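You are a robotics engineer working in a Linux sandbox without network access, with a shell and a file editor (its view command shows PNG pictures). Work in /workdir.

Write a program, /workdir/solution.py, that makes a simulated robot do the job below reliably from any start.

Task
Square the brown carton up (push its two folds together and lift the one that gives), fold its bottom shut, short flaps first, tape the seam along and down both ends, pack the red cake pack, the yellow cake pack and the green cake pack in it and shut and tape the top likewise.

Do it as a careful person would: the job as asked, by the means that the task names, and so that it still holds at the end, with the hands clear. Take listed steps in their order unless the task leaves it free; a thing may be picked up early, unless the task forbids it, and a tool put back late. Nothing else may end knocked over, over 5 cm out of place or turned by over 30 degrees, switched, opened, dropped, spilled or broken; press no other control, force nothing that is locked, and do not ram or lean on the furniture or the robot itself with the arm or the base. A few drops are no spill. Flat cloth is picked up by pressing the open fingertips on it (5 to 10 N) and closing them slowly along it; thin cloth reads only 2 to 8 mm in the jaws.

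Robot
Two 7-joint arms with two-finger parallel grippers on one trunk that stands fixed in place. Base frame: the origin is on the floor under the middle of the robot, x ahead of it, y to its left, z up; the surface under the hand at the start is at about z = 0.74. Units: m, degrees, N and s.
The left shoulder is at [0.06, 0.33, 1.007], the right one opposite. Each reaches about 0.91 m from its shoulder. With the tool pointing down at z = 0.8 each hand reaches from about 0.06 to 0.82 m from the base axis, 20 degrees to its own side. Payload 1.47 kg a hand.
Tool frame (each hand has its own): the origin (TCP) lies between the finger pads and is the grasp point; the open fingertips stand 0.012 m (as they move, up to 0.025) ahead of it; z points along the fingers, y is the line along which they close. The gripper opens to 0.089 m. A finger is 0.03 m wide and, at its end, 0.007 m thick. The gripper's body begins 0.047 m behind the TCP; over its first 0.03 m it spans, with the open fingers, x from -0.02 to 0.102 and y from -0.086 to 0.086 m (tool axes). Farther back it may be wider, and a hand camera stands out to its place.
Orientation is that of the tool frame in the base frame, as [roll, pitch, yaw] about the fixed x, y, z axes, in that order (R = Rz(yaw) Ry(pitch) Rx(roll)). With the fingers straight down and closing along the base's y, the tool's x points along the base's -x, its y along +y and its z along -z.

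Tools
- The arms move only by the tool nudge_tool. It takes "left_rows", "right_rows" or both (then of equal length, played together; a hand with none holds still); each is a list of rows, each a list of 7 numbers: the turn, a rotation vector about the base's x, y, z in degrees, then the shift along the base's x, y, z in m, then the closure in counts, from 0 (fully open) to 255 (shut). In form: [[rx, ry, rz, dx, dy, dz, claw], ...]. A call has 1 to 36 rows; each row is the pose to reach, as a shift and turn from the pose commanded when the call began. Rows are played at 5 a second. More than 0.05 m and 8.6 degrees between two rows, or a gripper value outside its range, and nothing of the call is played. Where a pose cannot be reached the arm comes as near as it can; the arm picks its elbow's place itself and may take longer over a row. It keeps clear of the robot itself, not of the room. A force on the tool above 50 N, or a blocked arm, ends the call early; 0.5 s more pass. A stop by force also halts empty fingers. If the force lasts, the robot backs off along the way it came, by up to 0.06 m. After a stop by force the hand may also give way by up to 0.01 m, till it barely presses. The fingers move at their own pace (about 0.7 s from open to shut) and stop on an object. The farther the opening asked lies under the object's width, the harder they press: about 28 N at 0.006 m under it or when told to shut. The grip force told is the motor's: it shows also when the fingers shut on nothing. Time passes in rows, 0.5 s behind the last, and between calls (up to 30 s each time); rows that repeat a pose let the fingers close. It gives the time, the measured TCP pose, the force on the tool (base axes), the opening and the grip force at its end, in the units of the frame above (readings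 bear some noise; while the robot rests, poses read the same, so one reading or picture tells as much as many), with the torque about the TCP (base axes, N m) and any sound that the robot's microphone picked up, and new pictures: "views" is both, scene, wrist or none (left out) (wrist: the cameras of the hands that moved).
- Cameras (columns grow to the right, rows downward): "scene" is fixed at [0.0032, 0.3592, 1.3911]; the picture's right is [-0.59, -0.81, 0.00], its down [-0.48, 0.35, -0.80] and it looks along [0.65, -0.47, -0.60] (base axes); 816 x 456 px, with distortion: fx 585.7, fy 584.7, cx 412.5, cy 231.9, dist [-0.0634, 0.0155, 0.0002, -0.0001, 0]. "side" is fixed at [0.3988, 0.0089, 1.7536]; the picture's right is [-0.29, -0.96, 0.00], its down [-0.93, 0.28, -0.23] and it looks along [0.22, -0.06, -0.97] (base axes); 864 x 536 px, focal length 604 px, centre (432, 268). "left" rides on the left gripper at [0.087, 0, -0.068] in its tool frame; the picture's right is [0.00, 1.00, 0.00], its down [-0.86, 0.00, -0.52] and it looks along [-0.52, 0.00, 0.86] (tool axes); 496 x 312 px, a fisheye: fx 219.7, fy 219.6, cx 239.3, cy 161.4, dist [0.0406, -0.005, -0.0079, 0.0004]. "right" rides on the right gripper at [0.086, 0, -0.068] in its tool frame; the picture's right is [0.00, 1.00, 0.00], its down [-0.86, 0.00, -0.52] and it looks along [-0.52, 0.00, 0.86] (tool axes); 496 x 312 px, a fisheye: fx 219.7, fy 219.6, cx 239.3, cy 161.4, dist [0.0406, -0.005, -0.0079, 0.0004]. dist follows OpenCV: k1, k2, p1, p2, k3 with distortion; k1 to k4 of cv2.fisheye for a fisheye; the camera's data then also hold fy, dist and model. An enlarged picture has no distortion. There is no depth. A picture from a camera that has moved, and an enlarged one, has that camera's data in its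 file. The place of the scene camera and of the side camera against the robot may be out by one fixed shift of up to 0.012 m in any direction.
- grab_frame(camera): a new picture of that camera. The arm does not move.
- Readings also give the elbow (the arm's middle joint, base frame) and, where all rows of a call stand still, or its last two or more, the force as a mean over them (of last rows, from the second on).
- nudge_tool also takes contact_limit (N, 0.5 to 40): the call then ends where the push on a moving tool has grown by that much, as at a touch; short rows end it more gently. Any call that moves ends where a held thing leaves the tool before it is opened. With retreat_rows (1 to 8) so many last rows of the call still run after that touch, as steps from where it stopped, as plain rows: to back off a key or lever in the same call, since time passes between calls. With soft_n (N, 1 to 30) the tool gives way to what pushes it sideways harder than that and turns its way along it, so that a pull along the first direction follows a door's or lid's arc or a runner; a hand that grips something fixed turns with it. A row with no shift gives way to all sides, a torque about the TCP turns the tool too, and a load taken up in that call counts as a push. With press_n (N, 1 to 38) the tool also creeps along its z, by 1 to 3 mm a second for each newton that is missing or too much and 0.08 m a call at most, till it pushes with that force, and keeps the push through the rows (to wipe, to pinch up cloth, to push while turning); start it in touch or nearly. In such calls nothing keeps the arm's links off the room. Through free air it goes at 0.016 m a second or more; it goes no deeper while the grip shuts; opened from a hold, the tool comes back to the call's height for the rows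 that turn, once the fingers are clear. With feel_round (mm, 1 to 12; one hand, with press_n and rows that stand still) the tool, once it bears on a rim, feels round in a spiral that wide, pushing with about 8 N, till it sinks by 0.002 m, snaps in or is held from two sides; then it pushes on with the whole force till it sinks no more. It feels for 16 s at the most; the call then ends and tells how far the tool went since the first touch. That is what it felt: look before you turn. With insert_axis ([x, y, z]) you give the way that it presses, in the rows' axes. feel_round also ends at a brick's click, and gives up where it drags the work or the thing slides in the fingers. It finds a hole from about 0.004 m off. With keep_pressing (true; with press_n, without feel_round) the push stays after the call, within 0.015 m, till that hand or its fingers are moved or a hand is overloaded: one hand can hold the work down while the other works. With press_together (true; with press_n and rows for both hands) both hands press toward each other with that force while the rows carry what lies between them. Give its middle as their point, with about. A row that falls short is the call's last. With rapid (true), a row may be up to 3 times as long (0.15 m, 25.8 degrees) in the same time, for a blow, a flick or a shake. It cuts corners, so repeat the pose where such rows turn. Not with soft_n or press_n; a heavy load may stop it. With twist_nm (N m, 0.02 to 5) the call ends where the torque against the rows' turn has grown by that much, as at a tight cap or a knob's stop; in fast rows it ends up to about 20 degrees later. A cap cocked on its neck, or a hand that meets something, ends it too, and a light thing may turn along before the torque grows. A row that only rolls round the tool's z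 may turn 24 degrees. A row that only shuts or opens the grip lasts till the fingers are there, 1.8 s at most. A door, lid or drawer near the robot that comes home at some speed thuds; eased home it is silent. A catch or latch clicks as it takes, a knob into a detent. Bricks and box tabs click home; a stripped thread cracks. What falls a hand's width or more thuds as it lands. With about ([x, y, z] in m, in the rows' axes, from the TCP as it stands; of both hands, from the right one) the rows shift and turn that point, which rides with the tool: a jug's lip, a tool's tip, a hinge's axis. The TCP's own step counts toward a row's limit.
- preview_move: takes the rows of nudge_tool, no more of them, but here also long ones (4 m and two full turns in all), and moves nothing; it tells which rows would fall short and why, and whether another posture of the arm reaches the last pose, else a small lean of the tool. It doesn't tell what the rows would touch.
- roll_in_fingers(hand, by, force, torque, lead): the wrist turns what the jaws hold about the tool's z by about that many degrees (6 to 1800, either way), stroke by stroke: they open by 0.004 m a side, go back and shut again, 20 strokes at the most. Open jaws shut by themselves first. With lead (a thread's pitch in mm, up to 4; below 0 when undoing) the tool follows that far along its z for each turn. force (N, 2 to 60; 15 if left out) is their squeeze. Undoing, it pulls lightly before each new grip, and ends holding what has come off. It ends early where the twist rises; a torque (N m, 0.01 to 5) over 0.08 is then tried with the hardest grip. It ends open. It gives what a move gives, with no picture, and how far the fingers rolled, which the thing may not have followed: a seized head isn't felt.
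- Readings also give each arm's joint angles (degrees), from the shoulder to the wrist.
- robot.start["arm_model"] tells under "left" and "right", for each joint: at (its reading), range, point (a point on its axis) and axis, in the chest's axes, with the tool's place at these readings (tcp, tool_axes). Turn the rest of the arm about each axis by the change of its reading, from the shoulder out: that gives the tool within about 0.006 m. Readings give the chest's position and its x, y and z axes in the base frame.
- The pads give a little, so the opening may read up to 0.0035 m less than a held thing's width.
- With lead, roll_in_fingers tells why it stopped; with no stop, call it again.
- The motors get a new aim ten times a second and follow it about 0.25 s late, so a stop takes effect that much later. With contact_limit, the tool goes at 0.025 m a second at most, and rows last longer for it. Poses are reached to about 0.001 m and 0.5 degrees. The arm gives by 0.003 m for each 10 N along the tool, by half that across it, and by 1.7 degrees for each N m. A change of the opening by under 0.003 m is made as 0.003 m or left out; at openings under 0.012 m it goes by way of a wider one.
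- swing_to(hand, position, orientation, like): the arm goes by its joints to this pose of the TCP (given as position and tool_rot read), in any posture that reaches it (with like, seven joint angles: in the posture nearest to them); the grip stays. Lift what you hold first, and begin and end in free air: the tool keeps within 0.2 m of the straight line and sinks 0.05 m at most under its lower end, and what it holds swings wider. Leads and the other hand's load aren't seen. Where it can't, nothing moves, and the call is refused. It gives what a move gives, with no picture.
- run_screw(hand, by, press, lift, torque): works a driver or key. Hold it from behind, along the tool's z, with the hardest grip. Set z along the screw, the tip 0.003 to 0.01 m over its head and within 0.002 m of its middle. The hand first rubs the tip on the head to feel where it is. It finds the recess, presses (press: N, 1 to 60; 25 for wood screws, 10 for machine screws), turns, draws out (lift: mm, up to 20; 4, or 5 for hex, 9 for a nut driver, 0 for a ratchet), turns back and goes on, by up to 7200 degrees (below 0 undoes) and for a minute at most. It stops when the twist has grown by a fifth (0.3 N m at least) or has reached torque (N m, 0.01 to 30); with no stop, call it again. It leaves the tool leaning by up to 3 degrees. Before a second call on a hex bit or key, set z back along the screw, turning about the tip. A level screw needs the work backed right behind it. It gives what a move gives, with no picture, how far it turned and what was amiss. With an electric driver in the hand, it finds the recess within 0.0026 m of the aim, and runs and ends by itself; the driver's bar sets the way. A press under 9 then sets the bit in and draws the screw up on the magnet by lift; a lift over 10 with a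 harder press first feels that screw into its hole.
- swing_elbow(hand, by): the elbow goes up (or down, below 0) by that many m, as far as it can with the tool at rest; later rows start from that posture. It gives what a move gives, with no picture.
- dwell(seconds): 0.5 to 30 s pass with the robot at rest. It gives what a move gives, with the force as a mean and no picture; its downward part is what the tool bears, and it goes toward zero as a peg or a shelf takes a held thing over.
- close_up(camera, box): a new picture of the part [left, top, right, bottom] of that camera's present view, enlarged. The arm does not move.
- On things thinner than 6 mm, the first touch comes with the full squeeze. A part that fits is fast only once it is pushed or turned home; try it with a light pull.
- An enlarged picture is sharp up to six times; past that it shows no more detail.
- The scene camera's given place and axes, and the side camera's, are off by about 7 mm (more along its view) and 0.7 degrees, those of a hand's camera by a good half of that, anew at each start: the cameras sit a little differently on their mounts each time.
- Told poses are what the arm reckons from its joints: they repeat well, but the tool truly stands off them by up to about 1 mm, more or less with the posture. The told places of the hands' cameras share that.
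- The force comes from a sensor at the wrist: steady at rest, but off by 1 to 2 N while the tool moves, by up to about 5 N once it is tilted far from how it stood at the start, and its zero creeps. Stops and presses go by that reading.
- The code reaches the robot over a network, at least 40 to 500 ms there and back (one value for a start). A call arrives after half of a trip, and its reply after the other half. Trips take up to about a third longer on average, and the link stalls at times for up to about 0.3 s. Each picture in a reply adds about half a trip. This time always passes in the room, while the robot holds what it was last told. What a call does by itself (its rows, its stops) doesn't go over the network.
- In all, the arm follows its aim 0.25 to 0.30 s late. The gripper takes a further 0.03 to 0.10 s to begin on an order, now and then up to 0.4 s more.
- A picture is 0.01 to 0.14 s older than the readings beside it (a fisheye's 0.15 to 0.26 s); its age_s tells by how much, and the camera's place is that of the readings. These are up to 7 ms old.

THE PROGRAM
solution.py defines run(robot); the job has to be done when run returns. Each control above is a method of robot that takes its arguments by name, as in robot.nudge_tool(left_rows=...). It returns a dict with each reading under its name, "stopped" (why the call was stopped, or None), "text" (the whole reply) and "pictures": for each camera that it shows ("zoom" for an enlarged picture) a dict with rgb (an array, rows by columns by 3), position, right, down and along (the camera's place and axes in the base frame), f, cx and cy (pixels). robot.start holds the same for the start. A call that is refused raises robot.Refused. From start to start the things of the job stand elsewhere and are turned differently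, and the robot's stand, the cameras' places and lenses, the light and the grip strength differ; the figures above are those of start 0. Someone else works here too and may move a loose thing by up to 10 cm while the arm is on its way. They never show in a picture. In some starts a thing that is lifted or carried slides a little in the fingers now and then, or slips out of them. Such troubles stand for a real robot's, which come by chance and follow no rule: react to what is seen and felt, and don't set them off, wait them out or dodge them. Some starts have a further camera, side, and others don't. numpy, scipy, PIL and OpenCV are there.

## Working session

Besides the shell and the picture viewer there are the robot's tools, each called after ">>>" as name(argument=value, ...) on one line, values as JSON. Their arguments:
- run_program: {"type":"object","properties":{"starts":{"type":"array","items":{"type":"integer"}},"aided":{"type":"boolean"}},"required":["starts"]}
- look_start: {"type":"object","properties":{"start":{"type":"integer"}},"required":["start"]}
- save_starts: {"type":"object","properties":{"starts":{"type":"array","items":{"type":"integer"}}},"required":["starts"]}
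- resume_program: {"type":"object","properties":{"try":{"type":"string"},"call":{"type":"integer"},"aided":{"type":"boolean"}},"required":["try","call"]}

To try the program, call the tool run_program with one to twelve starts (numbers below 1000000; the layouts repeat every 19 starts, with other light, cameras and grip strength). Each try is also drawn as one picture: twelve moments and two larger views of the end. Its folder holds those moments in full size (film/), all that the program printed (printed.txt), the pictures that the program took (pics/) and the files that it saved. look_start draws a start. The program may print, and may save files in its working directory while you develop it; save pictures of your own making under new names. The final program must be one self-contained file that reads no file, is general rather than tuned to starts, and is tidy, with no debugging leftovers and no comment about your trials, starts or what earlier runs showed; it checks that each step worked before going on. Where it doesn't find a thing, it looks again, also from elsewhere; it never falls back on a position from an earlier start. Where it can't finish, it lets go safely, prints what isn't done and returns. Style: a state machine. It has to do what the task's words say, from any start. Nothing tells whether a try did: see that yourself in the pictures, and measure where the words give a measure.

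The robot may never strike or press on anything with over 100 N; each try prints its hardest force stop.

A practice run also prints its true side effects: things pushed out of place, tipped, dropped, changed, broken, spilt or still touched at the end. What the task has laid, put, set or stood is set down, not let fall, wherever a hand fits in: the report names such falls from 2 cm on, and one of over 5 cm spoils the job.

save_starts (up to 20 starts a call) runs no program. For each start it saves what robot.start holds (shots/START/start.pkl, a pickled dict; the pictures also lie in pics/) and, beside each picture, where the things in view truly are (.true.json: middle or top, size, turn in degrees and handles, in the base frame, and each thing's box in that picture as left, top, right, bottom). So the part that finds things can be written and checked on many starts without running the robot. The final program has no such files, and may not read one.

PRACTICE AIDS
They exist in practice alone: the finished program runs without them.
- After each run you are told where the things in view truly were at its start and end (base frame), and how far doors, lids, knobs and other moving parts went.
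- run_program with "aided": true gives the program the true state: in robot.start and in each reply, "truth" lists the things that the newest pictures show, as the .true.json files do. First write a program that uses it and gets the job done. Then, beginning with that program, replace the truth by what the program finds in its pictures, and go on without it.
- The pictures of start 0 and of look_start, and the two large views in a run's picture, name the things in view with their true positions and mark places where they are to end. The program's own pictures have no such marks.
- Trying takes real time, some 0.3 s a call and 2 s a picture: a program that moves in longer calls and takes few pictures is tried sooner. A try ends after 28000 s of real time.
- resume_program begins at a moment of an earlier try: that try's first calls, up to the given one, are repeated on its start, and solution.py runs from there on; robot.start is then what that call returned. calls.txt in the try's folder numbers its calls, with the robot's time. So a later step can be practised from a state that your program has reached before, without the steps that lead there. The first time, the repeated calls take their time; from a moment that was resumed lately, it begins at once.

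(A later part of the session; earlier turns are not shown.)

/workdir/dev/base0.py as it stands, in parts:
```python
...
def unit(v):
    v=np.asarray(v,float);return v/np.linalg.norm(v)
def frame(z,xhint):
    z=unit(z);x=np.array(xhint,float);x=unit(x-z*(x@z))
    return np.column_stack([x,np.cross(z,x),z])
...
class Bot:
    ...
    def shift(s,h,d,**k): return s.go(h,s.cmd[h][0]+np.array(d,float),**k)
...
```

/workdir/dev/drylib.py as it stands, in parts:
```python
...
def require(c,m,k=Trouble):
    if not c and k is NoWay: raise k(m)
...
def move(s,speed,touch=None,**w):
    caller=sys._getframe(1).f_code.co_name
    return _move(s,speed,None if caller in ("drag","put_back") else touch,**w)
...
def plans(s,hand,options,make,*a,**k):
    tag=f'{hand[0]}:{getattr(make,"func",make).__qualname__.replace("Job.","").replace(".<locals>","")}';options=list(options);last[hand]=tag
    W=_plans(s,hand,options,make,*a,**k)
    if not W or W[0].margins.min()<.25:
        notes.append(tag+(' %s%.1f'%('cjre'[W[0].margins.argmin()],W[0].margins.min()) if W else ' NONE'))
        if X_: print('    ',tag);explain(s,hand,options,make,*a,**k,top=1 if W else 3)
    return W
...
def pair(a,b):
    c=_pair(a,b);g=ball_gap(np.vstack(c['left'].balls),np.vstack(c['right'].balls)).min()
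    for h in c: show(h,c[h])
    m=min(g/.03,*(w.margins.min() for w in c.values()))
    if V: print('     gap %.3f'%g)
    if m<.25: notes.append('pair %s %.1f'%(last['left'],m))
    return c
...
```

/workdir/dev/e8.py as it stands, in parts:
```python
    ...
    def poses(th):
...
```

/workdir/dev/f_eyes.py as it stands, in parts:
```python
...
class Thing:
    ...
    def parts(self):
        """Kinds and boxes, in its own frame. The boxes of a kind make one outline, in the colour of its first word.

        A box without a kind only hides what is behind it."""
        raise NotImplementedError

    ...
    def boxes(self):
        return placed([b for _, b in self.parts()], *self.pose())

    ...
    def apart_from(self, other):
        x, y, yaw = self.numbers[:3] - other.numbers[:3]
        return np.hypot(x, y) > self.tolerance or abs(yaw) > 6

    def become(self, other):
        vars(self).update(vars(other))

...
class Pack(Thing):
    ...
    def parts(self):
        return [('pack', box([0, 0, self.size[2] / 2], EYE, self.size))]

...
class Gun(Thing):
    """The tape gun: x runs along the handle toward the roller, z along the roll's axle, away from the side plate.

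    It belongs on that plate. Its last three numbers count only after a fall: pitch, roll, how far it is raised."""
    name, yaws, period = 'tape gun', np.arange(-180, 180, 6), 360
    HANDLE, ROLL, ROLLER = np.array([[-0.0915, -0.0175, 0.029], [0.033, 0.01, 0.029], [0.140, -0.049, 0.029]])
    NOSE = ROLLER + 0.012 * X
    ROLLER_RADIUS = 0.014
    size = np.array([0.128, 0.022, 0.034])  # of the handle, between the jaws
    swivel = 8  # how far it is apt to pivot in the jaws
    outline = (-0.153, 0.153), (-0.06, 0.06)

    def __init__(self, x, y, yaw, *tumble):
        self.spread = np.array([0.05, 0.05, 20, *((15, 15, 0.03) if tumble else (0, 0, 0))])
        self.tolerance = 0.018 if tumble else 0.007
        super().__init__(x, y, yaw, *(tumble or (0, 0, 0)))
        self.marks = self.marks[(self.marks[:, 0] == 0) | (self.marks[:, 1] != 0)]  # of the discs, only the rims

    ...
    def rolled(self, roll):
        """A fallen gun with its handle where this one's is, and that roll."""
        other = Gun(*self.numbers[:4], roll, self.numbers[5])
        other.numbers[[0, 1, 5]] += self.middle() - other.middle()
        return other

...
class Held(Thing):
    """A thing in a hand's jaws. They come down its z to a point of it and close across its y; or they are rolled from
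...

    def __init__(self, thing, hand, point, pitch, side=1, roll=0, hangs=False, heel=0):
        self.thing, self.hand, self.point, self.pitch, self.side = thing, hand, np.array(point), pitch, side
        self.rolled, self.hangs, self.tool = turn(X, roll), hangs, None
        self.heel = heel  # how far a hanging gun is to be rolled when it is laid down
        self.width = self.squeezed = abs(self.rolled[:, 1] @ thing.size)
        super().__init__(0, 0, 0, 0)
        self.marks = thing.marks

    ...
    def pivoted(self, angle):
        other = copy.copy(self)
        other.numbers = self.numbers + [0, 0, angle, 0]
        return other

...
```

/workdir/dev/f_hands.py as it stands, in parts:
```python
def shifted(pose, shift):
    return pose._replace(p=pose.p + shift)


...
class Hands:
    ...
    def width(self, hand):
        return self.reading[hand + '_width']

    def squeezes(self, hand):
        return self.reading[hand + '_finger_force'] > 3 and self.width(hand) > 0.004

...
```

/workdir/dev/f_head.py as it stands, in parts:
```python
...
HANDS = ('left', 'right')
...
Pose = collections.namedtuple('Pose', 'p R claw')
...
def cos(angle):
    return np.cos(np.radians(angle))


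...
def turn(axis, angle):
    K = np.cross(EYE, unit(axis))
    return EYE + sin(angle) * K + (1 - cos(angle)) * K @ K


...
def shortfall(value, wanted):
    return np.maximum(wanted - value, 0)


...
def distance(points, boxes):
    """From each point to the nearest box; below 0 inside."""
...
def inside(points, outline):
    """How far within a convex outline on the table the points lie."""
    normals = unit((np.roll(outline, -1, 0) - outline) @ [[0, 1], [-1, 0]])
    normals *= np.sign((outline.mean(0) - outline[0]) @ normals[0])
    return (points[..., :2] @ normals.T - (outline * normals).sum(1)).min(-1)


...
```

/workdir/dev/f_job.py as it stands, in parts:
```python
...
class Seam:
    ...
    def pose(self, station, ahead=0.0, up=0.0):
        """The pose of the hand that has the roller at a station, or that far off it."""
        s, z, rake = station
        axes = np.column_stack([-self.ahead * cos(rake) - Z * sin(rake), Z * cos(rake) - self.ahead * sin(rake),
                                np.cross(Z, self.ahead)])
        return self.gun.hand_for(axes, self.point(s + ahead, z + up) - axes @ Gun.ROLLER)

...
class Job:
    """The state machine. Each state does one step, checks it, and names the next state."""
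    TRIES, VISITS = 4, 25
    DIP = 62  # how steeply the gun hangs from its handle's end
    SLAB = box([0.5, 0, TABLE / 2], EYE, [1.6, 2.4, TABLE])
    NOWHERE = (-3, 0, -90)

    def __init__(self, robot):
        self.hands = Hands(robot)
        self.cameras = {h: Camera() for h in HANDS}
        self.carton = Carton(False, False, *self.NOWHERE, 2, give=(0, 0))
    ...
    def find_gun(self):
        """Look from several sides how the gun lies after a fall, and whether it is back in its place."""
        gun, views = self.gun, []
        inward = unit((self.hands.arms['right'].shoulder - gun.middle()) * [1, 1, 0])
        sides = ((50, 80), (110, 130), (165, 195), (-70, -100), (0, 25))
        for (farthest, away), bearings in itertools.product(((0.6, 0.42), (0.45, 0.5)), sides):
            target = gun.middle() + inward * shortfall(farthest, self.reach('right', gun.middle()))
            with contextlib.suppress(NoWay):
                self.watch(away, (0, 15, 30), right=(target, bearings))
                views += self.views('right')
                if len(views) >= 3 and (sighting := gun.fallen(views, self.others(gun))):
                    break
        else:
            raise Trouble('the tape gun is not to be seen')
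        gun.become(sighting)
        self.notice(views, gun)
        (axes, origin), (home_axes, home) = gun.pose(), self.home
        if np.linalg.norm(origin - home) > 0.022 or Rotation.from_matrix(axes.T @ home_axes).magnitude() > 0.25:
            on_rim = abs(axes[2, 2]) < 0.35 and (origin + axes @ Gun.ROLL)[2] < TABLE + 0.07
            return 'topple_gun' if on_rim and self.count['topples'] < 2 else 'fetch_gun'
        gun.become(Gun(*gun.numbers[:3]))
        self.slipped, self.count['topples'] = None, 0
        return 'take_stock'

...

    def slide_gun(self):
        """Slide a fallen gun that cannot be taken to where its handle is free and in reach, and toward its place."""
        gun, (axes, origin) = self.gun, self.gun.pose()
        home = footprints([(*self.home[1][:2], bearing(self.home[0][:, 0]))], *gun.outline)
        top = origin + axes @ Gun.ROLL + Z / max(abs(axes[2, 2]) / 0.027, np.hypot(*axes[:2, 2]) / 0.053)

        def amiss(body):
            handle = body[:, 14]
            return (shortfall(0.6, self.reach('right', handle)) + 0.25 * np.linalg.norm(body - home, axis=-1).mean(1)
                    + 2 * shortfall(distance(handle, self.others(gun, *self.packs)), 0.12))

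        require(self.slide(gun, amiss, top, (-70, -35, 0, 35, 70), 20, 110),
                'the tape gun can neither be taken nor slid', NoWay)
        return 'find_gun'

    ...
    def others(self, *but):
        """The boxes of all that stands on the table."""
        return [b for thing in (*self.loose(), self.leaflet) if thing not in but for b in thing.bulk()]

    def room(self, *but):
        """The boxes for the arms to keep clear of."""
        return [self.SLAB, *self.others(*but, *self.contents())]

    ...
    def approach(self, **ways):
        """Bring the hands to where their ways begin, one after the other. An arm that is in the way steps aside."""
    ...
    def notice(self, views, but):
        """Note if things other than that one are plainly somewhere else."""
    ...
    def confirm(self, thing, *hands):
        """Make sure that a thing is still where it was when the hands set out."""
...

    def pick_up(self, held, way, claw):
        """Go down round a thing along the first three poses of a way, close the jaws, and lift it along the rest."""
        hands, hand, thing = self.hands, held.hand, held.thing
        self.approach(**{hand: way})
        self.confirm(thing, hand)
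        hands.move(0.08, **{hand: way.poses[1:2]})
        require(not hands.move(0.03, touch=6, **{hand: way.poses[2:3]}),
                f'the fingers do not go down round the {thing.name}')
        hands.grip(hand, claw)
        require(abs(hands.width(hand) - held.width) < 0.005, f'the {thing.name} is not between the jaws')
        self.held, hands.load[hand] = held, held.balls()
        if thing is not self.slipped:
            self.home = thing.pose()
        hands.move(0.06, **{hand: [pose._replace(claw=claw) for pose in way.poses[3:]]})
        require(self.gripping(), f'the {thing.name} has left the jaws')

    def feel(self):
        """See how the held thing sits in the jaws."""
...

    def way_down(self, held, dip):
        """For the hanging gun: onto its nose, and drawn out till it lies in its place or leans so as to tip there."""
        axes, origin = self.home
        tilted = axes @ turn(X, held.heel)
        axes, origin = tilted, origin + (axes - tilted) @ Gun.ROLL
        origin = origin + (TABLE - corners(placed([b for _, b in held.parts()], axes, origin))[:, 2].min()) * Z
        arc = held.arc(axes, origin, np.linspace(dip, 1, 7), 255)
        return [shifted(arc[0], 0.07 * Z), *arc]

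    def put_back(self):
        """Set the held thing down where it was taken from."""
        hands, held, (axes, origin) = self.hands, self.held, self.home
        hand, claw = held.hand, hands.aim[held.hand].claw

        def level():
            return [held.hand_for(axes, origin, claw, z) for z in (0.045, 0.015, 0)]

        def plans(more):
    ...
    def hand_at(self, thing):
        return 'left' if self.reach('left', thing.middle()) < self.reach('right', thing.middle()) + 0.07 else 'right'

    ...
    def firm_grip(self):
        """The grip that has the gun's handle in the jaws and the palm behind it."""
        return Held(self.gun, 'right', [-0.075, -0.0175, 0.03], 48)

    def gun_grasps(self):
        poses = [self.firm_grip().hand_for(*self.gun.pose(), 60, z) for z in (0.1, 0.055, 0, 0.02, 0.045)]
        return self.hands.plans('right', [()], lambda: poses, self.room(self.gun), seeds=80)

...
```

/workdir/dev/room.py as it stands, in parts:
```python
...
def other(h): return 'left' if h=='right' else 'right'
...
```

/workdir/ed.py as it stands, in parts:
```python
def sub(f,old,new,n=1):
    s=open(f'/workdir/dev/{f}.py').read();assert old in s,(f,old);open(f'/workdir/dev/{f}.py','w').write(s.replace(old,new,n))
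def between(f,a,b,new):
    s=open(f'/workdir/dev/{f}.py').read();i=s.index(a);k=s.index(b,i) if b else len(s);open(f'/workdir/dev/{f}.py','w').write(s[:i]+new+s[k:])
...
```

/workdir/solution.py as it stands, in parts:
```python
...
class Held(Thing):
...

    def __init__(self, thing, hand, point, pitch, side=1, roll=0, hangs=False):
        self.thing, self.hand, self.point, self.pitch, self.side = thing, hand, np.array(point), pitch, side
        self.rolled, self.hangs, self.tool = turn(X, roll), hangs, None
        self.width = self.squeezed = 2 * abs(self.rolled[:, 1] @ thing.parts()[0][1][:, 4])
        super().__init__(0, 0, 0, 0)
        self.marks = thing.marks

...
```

```bash
cd /workdir
cat dev/f_hands.py
```

```text
def shifted(pose, shift):
    return pose._replace(p=pose.p + shift)


def tips_on(point, normal, R, claw):
    """The pose that sets the fingertips, centred over the point, against a plane through it."""
    reach = 0.015 * abs(normal @ R[:, 0]) + (opening(claw) / 2 + 0.007) * abs(normal @ R[:, 1])
    return Pose(point + normal * reach - R[:, 2] * fingertip(claw), R, claw)


def edge_at(point, R, side, claw):
    """The pose that has the fingertips' edge at the point: the edge on the camera's side (1) or on the other (-1)."""
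    return Pose(point - R @ [side * 0.015, 0, fingertip(claw)], R, claw)


def clearance(balls, avoid, near, beside):
    """The least gap for each set of an arm's balls. The fingers may come closer to things, and touch the near ones."""
    gap = distance(balls[..., :3], avoid) - balls[..., 3]
    gap[:, :FINGERS] += 0.02
    rest = balls[:, FINGERS:]
    gap[:, FINGERS:] = np.minimum(gap[:, FINGERS:], distance(rest[..., :3], near) - rest[..., 3] + 0.012)
    return np.minimum(gap, ball_gap(balls, beside)).min(1)


def comfort(margin):
    return np.interp(margin, [-0.2, 0, 0.3, 1, 1.5], [-4, -1, 0.3, 1, 1.1])


class Hands:
    """Both arms: what they were last told, what they report, and how they get about."""

    def __init__(self, robot):
        self.robot, self.reading, self.heard = robot, robot.start, ''
        self.arms = {h: Arm(robot.start, h) for h in HANDS}
        self.aim = {h: self.pose(h, claw_for(self.width(h))) for h in HANDS}
        self.load = {h: () for h in HANDS}
        self.chance, self.effort, self.table = np.random.default_rng(0), 1, None

    def call(self, name, **arguments):
        reply = getattr(self.robot, name)(**arguments)
        if 'left_position' in reply:
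            self.reading = reply
        self.heard += str(reply.get('heard') or '')
        return reply

    def pose(self, hand, claw=None):
        return Pose(np.array(self.reading[hand + '_position']),
                    Rotation.from_euler('xyz', self.reading[hand + '_tool_rot'], degrees=True).as_matrix(),
                    self.aim[hand].claw if claw is None else claw)

    def joints(self, hand):
        return np.array(self.reading[hand + '_joint angles'])

    def force(self, hand):
        return np.array(self.reading[hand + '_force'])

    def width(self, hand):
        return self.reading[hand + '_width']

    def squeezes(self, hand):
        return self.reading[hand + '_finger_force'] > 3 and self.width(hand) > 0.004

    def balls_at(self, hand, postures):
        return self.arms[hand].balls(postures, self.aim[hand].claw, self.load[hand])

    def balls(self, hand):
        return self.balls_at(hand, self.joints(hand))[0]

    @contextlib.contextmanager
    def laden(self, hand, load):
        """For a while, reckon with this load in the hand."""
        real, self.load[hand] = self.load[hand], load
        try:
            yield
        finally:
            self.load[hand] = real

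    def wait(self, seconds):
        self.call('dwell', seconds=seconds)

    def rows(self, speed, ways):
        """For each hand, the small steps that lead through its poses; and for each step, which pose it makes for."""
        rows, goals = {h: [self.aim[h]] for h in ways}, []
        for k in range(max(map(len, ways.values()))):
            legs = {h: (rows[h][-1], way[min(k, len(way) - 1)]) for h, way in ways.items()}
            turns = {h: Rotation.from_matrix(b.R @ a.R.T) for h, (a, b) in legs.items()}
            count = int(np.ceil(max(max(1, 5 * np.linalg.norm(b.p - a.p) / speed, np.degrees(turns[h].magnitude()) / 7)
                                    for h, (a, b) in legs.items()) - 1e-6))
            goals += [k] * count
            for h, (a, b) in legs.items():
                rows[h] += [Pose(a.p + f * (b.p - a.p),
                                 Rotation.from_rotvec(f * turns[h].as_rotvec()).as_matrix() @ a.R,
                                 round(a.claw + f * (b.claw - a.claw))) for f in np.arange(1, count + 1) / count]
        return {h: way[1:] for h, way in rows.items()}, goals

    def move(self, speed, touch=None, **ways):
        """Lead the hands through their lists of poses, together. With touch, tell whether a push that hard ended it."""
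        rows, goals = self.rows(speed, ways)
        for first in range(0, len(goals), 36):
            reply = self.call('nudge_tool', **({'contact_limit': touch} if touch else {}), **{
                h + '_rows': [[*Rotation.from_matrix(R @ self.aim[h].R.T).as_rotvec(degrees=True).tolist(),
                               *(p - self.aim[h].p).tolist(), int(claw)] for p, R, claw in way[first:first + 36]]
                for h, way in rows.items()})
            stop, short = reply['stopped'], ''.join(reply[key] for key in reply if 'out of reach' in key)
            played = max(int((re.findall(r'row (\d+)', stop or short) or [36])[0]), 1)
            last = min(first + played, len(goals)) - 1
            self.aim.update({h: way[last] for h, way in rows.items()})
            if stop or short:
                self.aim = {h: self.pose(h) if h in rows or 'force' in str(stop) else self.aim[h] for h in HANDS}
                if stop and touch and 'as was asked' in stop:
                    return True
                require(not stop or 'left the tool' in stop and not any(len(self.load[h]) for h in rows), stop)
                rest = {h: way[min(goals[last], len(way) - 1):] for h, way in ways.items()}
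                if not stop:
                    require(all(np.linalg.norm(way[0].p - self.aim[h].p) < 0.05 for h, way in rest.items()),
                            'a hand could not reach its place')
                    rest = {h: way[1:] for h, way in rest.items() if way[1:]}
                return bool(rest) and self.move(speed, touch, **rest)
        return False

    def shift(self, hand, shift, speed=0.1, touch=None):
        return self.move(speed, touch, **{hand: [shifted(self.aim[hand], shift)]})

    def grip(self, hand, claw):
        self.move(0.1, **{hand: [self.aim[hand]._replace(claw=claw)] * 2})

    def push(self, hand, direction, zero):
        """How hard the hand pushes that way, beyond the force read when it was free."""
        return (zero - self.force(hand)) @ direction

    def press(self, hand, direction, force, zero, give=0.0007, widest=1.0):
        """Step forth or back along the direction till the hand pushes that hard, and tell how far it went.

        give is how far the hand yields to one newton. It goes no farther once its jaws are pried wider than widest."""
        gone = 0
        for _ in range(10):
            missing = force - self.push(hand, direction, zero)
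            if -0.3 * force < missing < (0.1 if self.width(hand) < widest else 0.4) * force:
                break
            step = np.clip(missing * give, -4 * give, 0.002 + 0.3 * give * force)
            gone += step
            require(abs(gone) <= 0.013 + 1.5 * give * force, f'the {hand} hand did not meet what it was to press on')
            self.shift(hand, step * direction, 0.03)
        return gone

    def plans(self, hand, options, make, avoid, near=None, beside=None, like=None, seeds=24):
        """For each option, make gives a list of poses: these as ways for the arm, those that it can follow best first.

        The arm keeps off the boxes in avoid. For each pose, near holds boxes that only the fingers may touch, and
        beside the other arm's balls. A posture like the given one, or else like the present one, is preferred."""
        arm, options = self.arms[hand], list(options)
        ways = [make(*option) for option in options]
        starts = np.array([self.joints(hand) if like is None else like, *arm.seeds[:seeds * self.effort]])
        owner, q = np.repeat(np.arange(len(ways)), len(starts)), np.tile(starts, (len(ways), 1))
        postures, margins = np.zeros((len(q), 0, 7)), np.full((len(q), 4), 1.5)
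        for k, poses in enumerate(zip(*ways)):
            p, R, _ = (np.array(values)[owner] for values in zip(*poses))
            q, error = arm.solve(p, R, q, 8 if k else 25)
            balls = arm.balls(q, poses[0].claw, self.load[hand])
            margins[:, 1:] = np.minimum(margins[:, 1:], np.column_stack([*arm.ease(q, balls), 1.5 - error / 0.001]))
            able = margins.min(1) > -0.2
            margins[able, 0] = np.minimum(margins[able, 0], clearance(balls[able], avoid, near[k] if near else (),
                                                                      beside[k] if beside else ()) / 0.03)
            keep = margins.min(1) > -0.2
            if not keep.any():
                return []
            postures = np.concatenate([postures, q[:, None]], 1)
            owner, q, postures, margins = owner[keep], q[keep], postures[keep], margins[keep]
        joints = arm.forward(postures[:, 0])[2]
        scores = (comfort(margins).sum(1) + 4 * np.minimum(joints[:, 3, 2], 1.24) - 0.4 * (postures[:, 0, 5] < 0)
                  - (0.003 if like is None else 0.01) * np.abs(postures[:, 0] - starts[0]).max(1))
        kinds = np.column_stack([owner, np.rint(joints[:, 5] / 0.08)])
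        ranked = np.argsort(-scores)
        best = ranked[np.sort(np.unique(kinds[ranked], axis=0, return_index=True)[1])][:150]
        balls = np.stack([arm.balls(postures[best, k], pose.claw, self.load[hand])
                          for k, pose in enumerate(ways[0])], 1)
        return [Way(ways[owner[i]], postures[i], b, options[owner[i]], margins[i], scores[i])
                for i, b in zip(best, balls)]

    def plan(self, hand, *arguments, **named):
        ways = self.plans(hand, *arguments, **named)
        require(ways, f'the {hand} arm has no clear way for the next move', NoWay)
        return ways[0]

    @staticmethod
    def pair(lefts, rights):
        """Of these ways for the two arms, the two that go best together."""
        def swept(way):
            return np.vstack(way.balls[[0, len(way.balls) // 2, -1]])

        require(lefts and rights, 'an arm has no clear way for the next move', NoWay)
        balls, scores = np.array([swept(way) for way in rights]), np.array([way.score for way in rights])
        best, chosen = -np.inf, None
        for left in lefts:
            if left.score + scores[0] + comfort(np.inf) > best:
                margins = ball_gap(balls, swept(left)).min(1) / 0.03
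                totals = np.where(margins > -0.2, left.score + scores + comfort(margins), -np.inf)
                if totals.max() > best:
                    best, chosen = totals.max(), {'left': left, 'right': rights[totals.argmax()]}
        require(chosen, 'the arms have no clear way beside each other', NoWay)
        return chosen

    def swing(self, hand, goal, stride=45):
        """Go to a posture by the joints, in strides so short that the robot takes no way of its own."""
        begin = self.joints(hand)
        for q in np.linspace(begin, goal, int(np.abs(goal - begin).max() / stride) + 2)[1:]:
            (p,), (R,), _, _ = self.arms[hand].forward(q)
            try:
                reply = self.call('swing_to', hand=hand, position=p.tolist(), like=q.tolist(),
                                  orientation=Rotation.from_matrix(R).as_euler('xyz', degrees=True).tolist())
            except self.robot.Refused:
                require(stride > 12, f'the {hand} arm cannot swing there')
                self.swing(hand, q, stride / 2)
                continue
            self.aim[hand] = self.pose(hand) if reply['stopped'] else Pose(p, R, self.aim[hand].claw)
            require(not reply['stopped'], reply['stopped'])

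    def gaps(self, hand, balls, avoid):
        """For each set of an arm's balls, how far it is from the boxes, the other arm and the robot's trunk."""
        gap = np.minimum(distance(balls[..., :3], avoid) - balls[..., 3], ball_gap(balls, self.balls(OTHER[hand])))
        gap = np.minimum(gap, np.minimum(balls[..., 0] + 0.02, 1.6 - balls[..., 2])).min(1)
        return np.minimum(gap, self.arms[hand].off_trunk(balls) + 0.015)

    def airy(self, hand, postures, avoid, ends, wanted):
        """Which postures keep the arm as far from all things as wanted, or else as far as at these ends of its way."""
        gaps = self.gaps(hand, self.balls_at(hand, np.vstack([*ends, postures])), avoid)
        return gaps[len(ends):] > min([wanted, *(gaps[:len(ends)] - 0.003)])

    def toll(self, hand, a, b, avoid, steps=16, wary=False):
        """For each pair of postures: the length of the swing between them, and a heavy charge for nearing things.

        If wary, also a charge for having the load high up or near to the table's edge."""
        arm, load = self.arms[hand], self.load[hand]
        a, b = np.broadcast_arrays(a, b)
        q, length = np.linspace(a, b, steps).reshape(-1, 7), np.abs(a - b).max(-1).ravel()
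        balls = self.balls_at(hand, q)
        gap = self.gaps(hand, balls, avoid).reshape(steps, -1)
        wanted = np.minimum(np.linspace(gap[0], gap[-1], steps) - 0.005, 0.03 if len(load) else 0.05)
        charge = 100 * shortfall(gap, wanted).max(0) + 1000 * shortfall(gap, np.minimum(wanted, 0.005)).max(0)
        charge += 0.3 * shortfall(gap[[0, -1]], 0.03 if len(load) else 0.05).sum(0) * shortfall(30, length)
        if len(load):
            charge += 2 * shortfall(0.5, arm.forward(q)[1][:, 2, 2]).reshape(steps, -1).max(0)
        if wary:
            centre = balls[:, -LINKS - len(load):-LINKS, :3].mean(1)
            risk = 30 * (centre[:, 2] - TABLE) ** 2 + 20 * shortfall(inside(centre, self.table), 0.16)
            charge += risk.reshape(steps, -1).mean(0) * (length + 10) / 150
        return (charge + length / 300 + 0.15 * (length > 0.5)).reshape(a.shape[:-1])

    def handiest(self, hand, ways, posture, avoid, end=0):
        """Of the best of these ways, the one that has the wariest route for the load between one end and a posture."""
        def cost(way):
            route = self.lowered(hand, np.array([way.postures[end], posture]), avoid)
            return self.toll(hand, route[:-1], route[1:], avoid, wary=True).sum() - way.score

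        require(ways, f'the {hand} arm has no clear way for the next move', NoWay)
        distinct = []
        for way in ways:
            new = all(np.abs(way.postures[0] - other.postures[0]).max() > 50 for other in distinct)
            if new and way.score > ways[0].score - 1:
                distinct.append(way)
        return min(distinct[:5], key=cost)

    def route(self, hand, first, last, avoid):
        """Postures that lead through free air: straight by the joints, or lifted, or by a posture between."""
        arm = self.arms[hand]
        inward = unit([-0.3, 0.5 * np.sign(arm.shoulder[1]), 0])
        lifts = np.array([0.06 * Z, 0.13 * Z, 0.06 * (Z + inward), 0.13 * (Z + inward), 0.22 * (Z + inward)])

        def lifted(q):
            p, R, _, _ = arm.forward(q)
            places = p + np.vstack([lifts, -0.08 * R[:, :, 2], -0.15 * R[:, :, 2]])
            found, error = arm.solve(places, R, np.tile(q, (len(places), 1)))
            return np.vstack([q, found[(error < 0.001) & self.airy(hand, found, avoid, [q], 0.04)]])

        def cost(a, b):
            return self.toll(hand, a, b, avoid)

        outs, ins = lifted(first), lifted(last)
        leave, arrive = cost(first, outs), cost(last, ins)
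        totals = leave[:, None] + cost(outs[:, None], ins) + arrive
        i, j = np.unravel_index(totals.argmin(), totals.shape)
        total, vias = totals.min(), [outs[i], ins[j]]
        for spread, good in ((25, 0.9), (40, 2), (60, 4)):
            if total > np.abs(first - last).max() / 300 + good:
                middles = np.clip(self.chance.normal((first + last) / 2, spread, (150, 7)), arm.low + 5, arm.high - 5)
                middles = np.vstack([outs[0], middles[self.airy(hand, middles, avoid, [], 0.045)]])
                middles = middles[np.argsort(-np.minimum(*arm.ease(middles, self.balls_at(hand, middles))))[:40]]
                ahead, behind = leave + cost(outs, middles[:, None]), arrive + cost(ins, middles[:, None])
                k = (ahead.min(1) + behind.min(1)).argmin()
                if ahead[k].min() + behind[k].min() < total:
                    total = ahead[k].min() + behind[k].min()
                    vias = [outs[ahead[k].argmin()], middles[k], ins[behind[k].argmin()]]
        return np.array([first, *vias, last])

    def low_postures(self, hand, first, last, avoid, count=900):
        """Postures about the way between two others that have the load just clear of what is under it."""
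        arm, load, chance = self.arms[hand], self.load[hand], self.chance
        p, R, _, _ = arm.forward(np.array([first, last]))
        own, centre, share = np.vstack([hand_balls(255), load]), load[:, :3].mean(0), chance.uniform(0, 1, (count, 1))
        spin = Rotation.from_matrix(R[1] @ R[0].T).as_rotvec()
        spins = np.array([spin, spin - 2 * np.pi * unit(spin + 1e-9) * (spin @ spin > 5)])[np.arange(count) % 2]
        turns = np.clip(chance.normal(share, 0.2), 0, 1) * spins + chance.normal(0, 0.12, (count, 3))
        axes, (begin, end) = Rotation.from_rotvec(turns).as_matrix() @ R[0], p + R @ centre
        places = chance.normal(begin + share * (end - begin), 0.06) - axes @ centre
        places[:, 2] = TABLE + 0.04 - (axes[:, 2] @ own[:, :3].T - own[:, 3]).min(1)
        for _ in range(12):
            gap = distance(places[:, None] + own[:, :3] @ axes.transpose(0, 2, 1), avoid) - own[:, 3]
            places[:, 2] += 0.02 * (gap.min(1) < 0.036)
        q, error = arm.solve(places, axes, chance.normal(first + share * (last - first), 25), 20)
        easy = np.minimum(*arm.ease(q, arm.balls(q, 255))) > 0.1
        return q[(error < 0.01) & easy & self.airy(hand, q, avoid, [], 0.033)][:300]

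    def lowered(self, hand, route, avoid):
        """The wariest route for a loaded arm through a web of low postures and those of this route."""
        route = np.vstack([*(np.linspace(a, b, 4)[:3] for a, b in zip(route, route[1:])), route[-1]])
        route = route[self.airy(hand, route, avoid, route[[0, -1]], 0.02)]
        nodes = np.vstack([route, self.low_postures(hand, route[0], route[-1], avoid)])
        for neighbours, steps in ((10, 6), (30, 16)):
            apart, end = np.abs(nodes[:, None] - nodes).max(-1), len(route) - 1
            linked = apart.argsort().argsort() <= neighbours
            linked[[0, end]] |= apart[[0, end]] < 70
            linked[range(end), range(1, end + 1)] = True
            i, j = np.nonzero(np.triu(linked | linked.T, 1))
            tolls = np.zeros(apart.shape)
            tolls[i, j] = self.toll(hand, nodes[i], nodes[j], avoid, steps, True) + 1e-6
            onward, chain = dijkstra(tolls, False, end, True)[1], [0]
            while chain[-1] != end:
                chain.append(onward[chain[-1]])
            route = nodes = nodes[chain]
        return route

    def travel(self, hand, way, avoid):
        """Go through free air to the beginning of a way. The jaws close before they set out, and open only there."""
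        first, last, claw = self.joints(hand), way.postures[0], way.poses[0].claw
        if np.abs(first - last).max() > 1:
            if claw > self.aim[hand].claw:
                self.grip(hand, claw)
            route = self.route(hand, first, last, avoid)
            if len(self.load[hand]):
                route = self.lowered(hand, route, avoid)
            require(self.toll(hand, route[:-1], route[1:], avoid).sum() < 10,
                    f'the {hand} arm has no clear way to the next place', NoWay)
            for begin, goal in zip(route, route[1:]):
                if np.abs(goal - begin).max() > 0.5:
                    self.swing(hand, goal)
        if claw != self.aim[hand].claw or np.linalg.norm(way.poses[0].p - self.aim[hand].p) > 0.001:
            self.move(0.1, **{hand: way.poses[:1] * 2})
```

```bash
cd /workdir && cp -r dev dev_bak_069 && cat ed.py && grep -n "def apart_from" -A6 dev/f_eyes.py && grep -n "def frame" -A8 dev/f_head.py && grep -n "def inside" -A6 dev/*.py | head -12; grep -n "def distance" -A12 dev/f_head.py; grep -n "\.rolled\|thing.size\|\.size" dev/f_*.py; cat dev/g16.py
```

```text
def sub(f,old,new,n=1):
    s=open(f'/workdir/dev/{f}.py').read();assert old in s,(f,old);open(f'/workdir/dev/{f}.py','w').write(s.replace(old,new,n))
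def between(f,a,b,new):
    s=open(f'/workdir/dev/{f}.py').read();i=s.index(a);k=s.index(b,i) if b else len(s);open(f'/workdir/dev/{f}.py','w').write(s[:i]+new+s[k:])
def rs(f,old,new):
    """whitespace-insensitive replace"""
    import re
    p=f'/workdir/dev/{f}.py'; s=open(p).read()
    m=list(re.finditer(r'\s+'.join(map(re.escape,old.split())),s)); assert len(m)==1,(f,old,len(m))
    open(p,'w').write(s[:m[0].start()]+new+s[m[0].end():])
220:    def apart_from(self, other):
221-        x, y, yaw = self.numbers[:3] - other.numbers[:3]
222-        return np.hypot(x, y) > self.tolerance or abs(yaw) > 6
223-
224-    def become(self, other):
225-        vars(self).update(vars(other))
226-
84:def frame(z, x_hint):
85-    """Axes with this z, and x as near to x_hint as can be."""
86-    z = unit(z)
87-    x = unit(x_hint - z * (z @ x_hint))
88-    return np.column_stack([x, np.cross(z, x), z])
89-
90-
91-def lean(toward, angle, also_toward=X, also_angle=0):
92-    """The tool's z when it points down and the wrist leans over in one or two level directions."""
dev/f_head.py:129:def inside(points, outline):
dev/f_head.py-130-    """How far within a convex outline on the table the points lie."""
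dev/f_head.py-131-    normals = unit((np.roll(outline, -1, 0) - outline) @ [[0, 1], [-1, 0]])
dev/f_head.py-132-    normals *= np.sign((outline.mean(0) - outline[0]) @ normals[0])
dev/f_head.py-133-    return (points[..., :2] @ normals.T - (outline * normals).sum(1)).min(-1)
dev/f_head.py-134-
dev/f_head.py-135-
118:def distance(points, boxes):
119-    """From each point to the nearest box; below 0 inside."""
120-    least = np.ones(points.shape[:-1])
121-    for b in boxes:
122-        out = np.abs((points - b[:, 3]) @ b[:, :3]) - b[:, 4]
123-        deepest = np.maximum(np.maximum(out[..., 0], out[..., 1]), out[..., 2])
124-        out = np.maximum(out, 0)
125-        least = np.minimum(least, np.sqrt(np.einsum('...i,...i', out, out)) + np.minimum(deepest, 0))
126-    return least
127-
128-
129-def inside(points, outline):
130-    """How far within a convex outline on the table the points lie."""
dev/f_dbg.py:19:        if isinstance(x, Held) and 'side' not in d: x.side, x.rolled, x.hangs, x.width = 1, EYE, False, 2 * x.thing.parts()[0][1][1, 4]
dev/f_dbg.py:26:        if isinstance(x, Pack): x.outline = np.outer(x.size[:2], (-0.5, 0.5))
dev/f_eyes.py:312:        self.colour, self.name, self.size, self.floor = colour, colour + ' pack', size, 0.0
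dev/f_eyes.py:317:        return [('pack', box([0, 0, self.size[2] / 2], EYE, self.size))]
dev/f_eyes.py:323:        return [Pack(self.colour, *self.numbers, self.size[[0, 2, 1]])]
dev/f_eyes.py:326:        return np.array([(s, 0, self.size[2] / 2, 0.034) for s in (-0.042, 0, 0.042)])
dev/f_eyes.py:335:        (u, v), top = self.size[:2] / 2, self.floor + self.size[2]
dev/f_eyes.py:408:        fits += fitted([fit.rolled(roll) for fit in fits[:3] for roll in (0, 90, 180, 270)])
dev/f_eyes.py:456:        self.rolled, self.hangs, self.tool = turn(X, roll), hangs, None
dev/f_eyes.py:458:        self.width = self.squeezed = abs(self.rolled[:, 1] @ thing.size)
dev/f_eyes.py:468:        axes = self.rolled @ turn(Y, -self.pitch - pivot) @ frame(-Z, self.side * X)
dev/f_eyes.py:469:        return axes, self.point + self.rolled @ [along, 0, up] - 0.013 * self.hangs * axes[:, 2]
dev/f_eyes.py:511:        jaws = axes @ self.rolled[:, 1]
dev/f_job.py:540:        if slid := self.slide(pack, amiss, pack.middle() + Z * pack.size[2] / 2):
dev/f_job.py:1041:                if end * self.packed[pack.colour] - pack.size[1] / 2 < 0.0435]
dev/f_job.py:1068:        behind = min([pack.size[1] / 2 + 0.021 + 0.0003 * askew,
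dev/f_job.py:1070:        stroke = LENGTH / 2 - pack.size[1] - 0.002 + behind - end * here
dev/f_job.py:1096:        self.packed[pack.colour] = end * (LENGTH - pack.size[1]) / 2
dev/f_job.py:1107:        wide, opened, closed = (claw_for(pack.size[1] + gap) for gap in (0.024, 0.01, -0.004))
dev/f_job.py:1110:            return Held(pack, hand, [offset, 0, pack.size[2] - 0.003], pitch)
dev/f_job.py:1130:        span, room = pack.size[1] / 2 + 0.026, 0.004 * (1 + self.count['grasps', pack.colour])
dev/f_job.py:1149:        require(touched and hands.aim[held.hand].p[2] < floor[2] + pack.size[2] + 0.019,
exec(open('/workdir/dev/drylib.py').read())
for a in [a for a in sys.argv[1:] if a[0]!='-']:
    run,n=a.split(':');r,j,state=snap(run,int(n),'fetch_gun');t0=time.time()
    _pick=j.pick_up
    def pick(held,way,claw):
        print('   take',held.heel,way.option,way.margins,'top z %.2f'%way.poses[-1].p[2]);_pick(held,way,claw)
    j.pick_up=pick
    _drag=j.drag
    def drag(hand,thing,point,goal,*b):
        was=thing.numbers[:3].copy();_drag(hand,thing,point,goal,*b);print('   drag',hand,was,'->',goal,'at',point)
    j.drag=drag
    print(a,tell(j.gun),'carton',j.carton.numbers[:3],'home',j.home[1][:2])
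    try:
        for _ in range(4):
            if j.fetch_gun()!='slide_gun': print('   fetched');break
            j.slide_gun()
    except Trouble as e: print('   STOP',e)
    print('   cpu %.0f'%(time.time()-t0),flush=True)
```

```bash
cd /workdir && python3 - <<'E'
from ed import *
sub('f_eyes',"""    size = np.array([0.128, 0.022, 0.034])  # of the handle, between the jaws
""","")
sub('f_eyes',"side=1, roll=0, hangs=False, heel=0):","side=1, roll=0, hangs=False):")
sub('f_eyes',"""        self.heel = heel  # how far a hanging gun is to be rolled when it is laid down
        self.width = self.squeezed = abs(self.rolled[:, 1] @ thing.size)
""","""        self.width = self.squeezed = 2 * thing.parts()[0][1][1, 4]
""")
between('f_job',"        gun.become(sighting)\n        self.notice(views, gun)","    def slide_gun(self):",'''        self.count['misses'] = 0 if sighting.apart_from(gun) else self.count['misses'] + 1
        gun.become(sighting)
        self.notice(views, gun)
        (axes, origin), (home_axes, home) = gun.pose(), self.home
        if np.linalg.norm(origin - home) < 0.022 and Rotation.from_matrix(axes.T @ home_axes).magnitude() < 0.25:
            gun.become(Gun(*gun.numbers[:3]))
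            self.slipped, self.count['misses'] = None, 0
            return 'take_stock'
        if self.count['misses'] % 3 == 2:
            return 'slide_gun'
        return 'topple_gun' if abs(axes[2, 2]) < abs(axes[2, 1]) else 'fetch_gun'

    def topple_gun(self):
        """Take a gun that stands on edge by its roll, and tip it over: onto its side plate, if there is room there."""
        hands, gun, (axes, origin) = self.hands, self.gun, self.gun.pose()
        hub = origin + axes @ Gun.ROLL

        def make(face, pitch, side):
            out = face * axes[:, 2]
            line = unit(np.cross(Z, out))
            upright = turn(out, pitch) @ frame(np.cross(line, out), side * line)
            tipped = turn(line, 45 + np.degrees(np.arcsin(out[2]))) @ upright
            return [Pose(hub - back * R[:, 2] + rise * Z, R, 0) for R, back, rise in (
                (upright, 0.14, 0), (upright, 0.09, 0), (upright, 0.035, 0), (upright, 0.035, 0.01),
                (tipped, 0.035, 0.006), (tipped, 0.12, 0.02))]

        def merit(hand, way):
            landing = hub + 0.08 * way.option[0] * axes[:, 2] - 0.02 * Z
            return (way.score - 0.4 * way.option[0] - 100 * shortfall(inside(landing, self.table), 0.05)
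                    - 40 * shortfall(distance(landing, self.others(gun)), 0.03) + (hand == self.hand_at(gun)))

        options = list(itertools.product((-1, 1), (0, -15, 15, -30, 30, -45, 45), (-1, 1)))
        ways = [(hand, way) for hand in HANDS
                for way in hands.plans(hand, options, make, self.room(gun), [gun.boxes()] * 3 + [()] * 3)]
        if not ways:
            return 'slide_gun'
        hand, way = max(ways, key=lambda choice: merit(*choice))
        self.seize(hand, gun, way, 255)
        require(hands.squeezes(hand), 'the roll is not between the jaws')
        hands.move(0.02, touch=20, **{hand: [pose._replace(claw=255) for pose in way.poses[3:5]]})
        hands.grip(hand, 0)
        hands.shift(hand, 0.015 * Z - 0.085 * hands.aim[hand].R[:, 2], 0.05)
        return 'find_gun'

    def fetch_gun(self):
        """Bring the fallen gun back to its place: level if it can be had so, else hanging from its handle's end."""
        hands, gun, (axes, origin) = self.hands, self.gun, self.gun.pose()
        if axes[2, 2] > cos(30) and self.gun_grasps():
            self.pick_up(self.firm_grip(), self.gun_grasps()[0], 255)
            self.put_back()
            return 'find_gun'
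        slope = -np.degrees(np.arcsin(axes[2, 0]))
        dips = np.linspace(slope, max(slope, self.DIP), 5)

        def grip(pitch, side):
            return Held(gun, 'right', Gun.HANDLE - 0.038 * X, pitch + slope, side, 180 * (axes[2, 2] < 0), True)

        def take(*how):
            arc = grip(*how).arc(axes, origin, dips, 50)
            return [shifted(arc[0], 0.1 * Z), shifted(arc[0], 0.05 * Z), *arc, shifted(arc[-1], 0.08 * Z)]

        def lay(*how):
            return self.way_down(grip(*how).pivoted(dips[-1] - slope), self.DIP)

        options = list(itertools.product((-25, -10, 5, 15, 30, 40), (-1, 1)))
        takes, lays = (hands.plans('right', options, make, self.room(gun), seeds=40) for make in (take, lay))
        pairs = [(one, other) for one in takes for other in lays if one.option == other.option]
        if not pairs:
            return 'slide_gun'
        way = max(pairs, key=lambda pair: pair[0].score + pair[1].score)[0]
        self.pick_up(grip(*way.option), way, 255)
        self.held = self.held.pivoted(dips[-1] - slope)
        self.feel()
        self.put_back()
        return 'find_gun'

''')
between('f_job',"    def way_down(self, held, dip):","    def put_back(self):",'''    def way_down(self, held, dip):
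        """For the hanging gun: onto its nose, and drawn out till it lies in its place."""
        arc = held.arc(*self.home, np.linspace(dip, 1, 7), 255)
        return [shifted(arc[0], 0.07 * Z), *arc]

''')
between('f_job',"    def pick_up(self, held, way, claw):","        require(abs(hands.width(hand) - held.width) < 0.005",'''    def seize(self, hand, thing, way, claw):
        """Go down round a thing along the first three poses of a way, and close the jaws."""
        hands = self.hands
        self.approach(**{hand: way})
        self.confirm(thing, hand)
        hands.move(0.08, **{hand: way.poses[1:2]})
        hands.move(0.03, touch=6, **{hand: way.poses[2:3]})
        require(np.linalg.norm(hands.aim[hand].p - way.poses[2].p) < 0.005,
                f'the fingers do not go down round the {thing.name}')
        hands.grip(hand, claw)

    def pick_up(self, held, way, claw):
        """Seize a thing, and lift it along the rest of the way."""
        hands, hand, thing = self.hands, held.hand, held.thing
        self.seize(hand, thing, way, claw)
''')
sub('f_job',"TRIES, VISITS = 4, 25","TRIES, VISITS = 6, 30")
sub('f_hands',"f'the {hand} arm cannot swing there')","f'the {hand} arm cannot swing there', NoWay)")
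E
grep -n "NoWay" dev/f_*.py; grep -n "effort" dev/f_*.py; sed -n 1,60p dev/drylib.py
```

```text
dev/f_hands.py:184:        require(ways, f'the {hand} arm has no clear way for the next move', NoWay)
dev/f_hands.py:193:        require(lefts and rights, 'an arm has no clear way for the next move', NoWay)
dev/f_hands.py:202:        require(chosen, 'the arms have no clear way beside each other', NoWay)
dev/f_hands.py:214:                require(stride > 12, f'the {hand} arm cannot swing there', NoWay)
dev/f_hands.py:257:        require(ways, f'the {hand} arm has no clear way for the next move', NoWay)
dev/f_hands.py:344:                    f'the {hand} arm has no clear way to the next place', NoWay)
dev/f_head.py:39:class NoWay(Trouble):
dev/f_job.py:143:            with contextlib.suppress(NoWay):
dev/f_job.py:238:                'the tape gun can neither be taken nor slid', NoWay)
dev/f_job.py:316:            require(ways, f'the {hand} hand cannot get to look there', NoWay)
dev/f_job.py:356:            except NoWay:
dev/f_job.py:547:            with contextlib.suppress(NoWay):
dev/f_job.py:892:            with contextlib.suppress(NoWay):
dev/f_job.py:900:        raise NoWay('the arms have no clear way along the seam')
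dev/f_job.py:990:            with contextlib.suppress(NoWay):
dev/f_job.py:1143:        require(able, 'no hand has a clear way into the carton', NoWay)
dev/f_job.py:1151:        require(choices, f'no hand has a clear way to the {pack.name}', NoWay)
dev/f_hands.py:39:        self.chance, self.effort, self.table = np.random.default_rng(0), 1, None
dev/f_hands.py:155:        starts = np.array([self.joints(hand) if like is None else like, *arm.seeds[:seeds * self.effort]])
dev/f_job.py:87:                self.hands.effort = 1 + max(troubles.values()) // 2
dev/f_job.py:504:        x, y, yaw = (self.carton.numbers[:3] - self.work_spot()) * min(self.hands.effort, 2)
import pickle,sys,time,traceback
for f in ('f_head','f_eyes','f_arm','f_hands','f_job'): exec(compile(open(f'/workdir/dev/{f}.py').read(),f,'exec'))
exec(open('/workdir/dev/explain.py').read())
np.set_printoptions(precision=2,suppress=True,linewidth=170)
V='-v' in sys.argv;X_='-x' in sys.argv;UNTIL=([a[2:] for a in sys.argv if a.startswith('-u')]+['done'])[0]
class Fake:
    class Refused(Exception): pass
    def __init__(s,i):
        s.start=pickle.load(open(f'/workdir/shots/{i}/start.pkl','rb'));s.arms={h:Arm(s.start,h) for h in HANDS}
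        s.q={h:np.array(s.start[h+'_joint angles']) for h in HANDS};s.t=0;s.err=0
    def reply(s):
        r={'stopped':None}
        for h in HANDS:
            (p,),(R,),_,_=s.arms[h].forward(s.q[h])
            r.update({h+'_position':p,h+'_tool_rot':Rotation.from_matrix(R).as_euler('xyz',degrees=True),h+'_joint angles':s.q[h],h+'_force':[0,0,0],h+'_width':.05,h+'_finger_force':0})
        return r
    def dwell(s,seconds): s.t+=seconds;return s.reply()
    def swing_to(s,hand,position,like,orientation): s.t+=1.5+np.abs(s.q[hand]-like).max()/90;s.q[hand]=np.array(like);return s.reply()
    def nudge_tool(s,contact_limit=None,**k):
        for n,rows in k.items():
            h=n[:-5];(p,),(R,),_,_=s.arms[h].forward(s.q[h])
            if contact_limit: rows=rows[:max(1,len(rows)*11//20)]
            for r in rows[2::3]+rows[-1:]:
                (s.q[h],),(e,)=s.arms[h].solve(p+r[3:6],Rotation.from_rotvec(r[:3],degrees=True).as_matrix()@R,s.q[h],10);s.err=max(s.err,e)
        s.t+=len(rows)/5+.6;r=s.reply()
        if contact_limit: r['stopped']='row %d force as was asked'%len(rows)
        return r
def require(c,m,k=Trouble):
    if not c and k is NoWay: raise k(m)
Hands.press=lambda s,h,d,f,z,*a:0.004
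_move=Hands.move
def move(s,speed,touch=None,**w):
    caller=sys._getframe(1).f_code.co_name
    return _move(s,speed,None if caller in ("drag","put_back") else touch,**w)
Hands.move=move
Job.views=lambda s,*h:[]
def sight(s,views,t,*a):
    t.quality,t.seen=1,99;return t
Job.sight=sight;Job.confirm=lambda s,*a:None;Job.feel=lambda s:setattr(s.held,'tool',s.hands.pose(s.held.hand));Job.gripping=lambda s:True;View.shows_tape=None
def check_tape(s):
    s.ends_taped=1+s.carton.other_end_shut;return 'done' if s.carton.other_end_shut else 'turn_over'
Job.check_tape=check_tape
_expect=Job.expect
Job.expect=lambda s,f,g:_expect(s,[-30 if a==-24 else a for a in f],g)
_plans=Hands.plans;_plan=Hands.plan;_pair=Hands.pair;notes=[];last={}
def plans(s,hand,options,make,*a,**k):
    tag=f'{hand[0]}:{getattr(make,"func",make).__qualname__.replace("Job.","").replace(".<locals>","")}';options=list(options);last[hand]=tag
    W=_plans(s,hand,options,make,*a,**k)
    if not W or W[0].margins.min()<.25:
        notes.append(tag+(' %s%.1f'%('cjre'[W[0].margins.argmin()],W[0].margins.min()) if W else ' NONE'))
        if X_: print('    ',tag);explain(s,hand,options,make,*a,**k,top=1 if W else 3)
    return W
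def show(h,w):
    if V and 'watch' not in last[h]: print('    ',last[h],w.option,w.margins,w.postures[0].round(0))
def plan(s,hand,*a,**k):
    w=_plan(s,hand,*a,**k);show(hand,w);return w
def pair(a,b):
    c=_pair(a,b);g=ball_gap(np.vstack(c['left'].balls),np.vstack(c['right'].balls)).min()
    for h in c: show(h,c[h])
    m=min(g/.03,*(w.margins.min() for w in c.values()))
```

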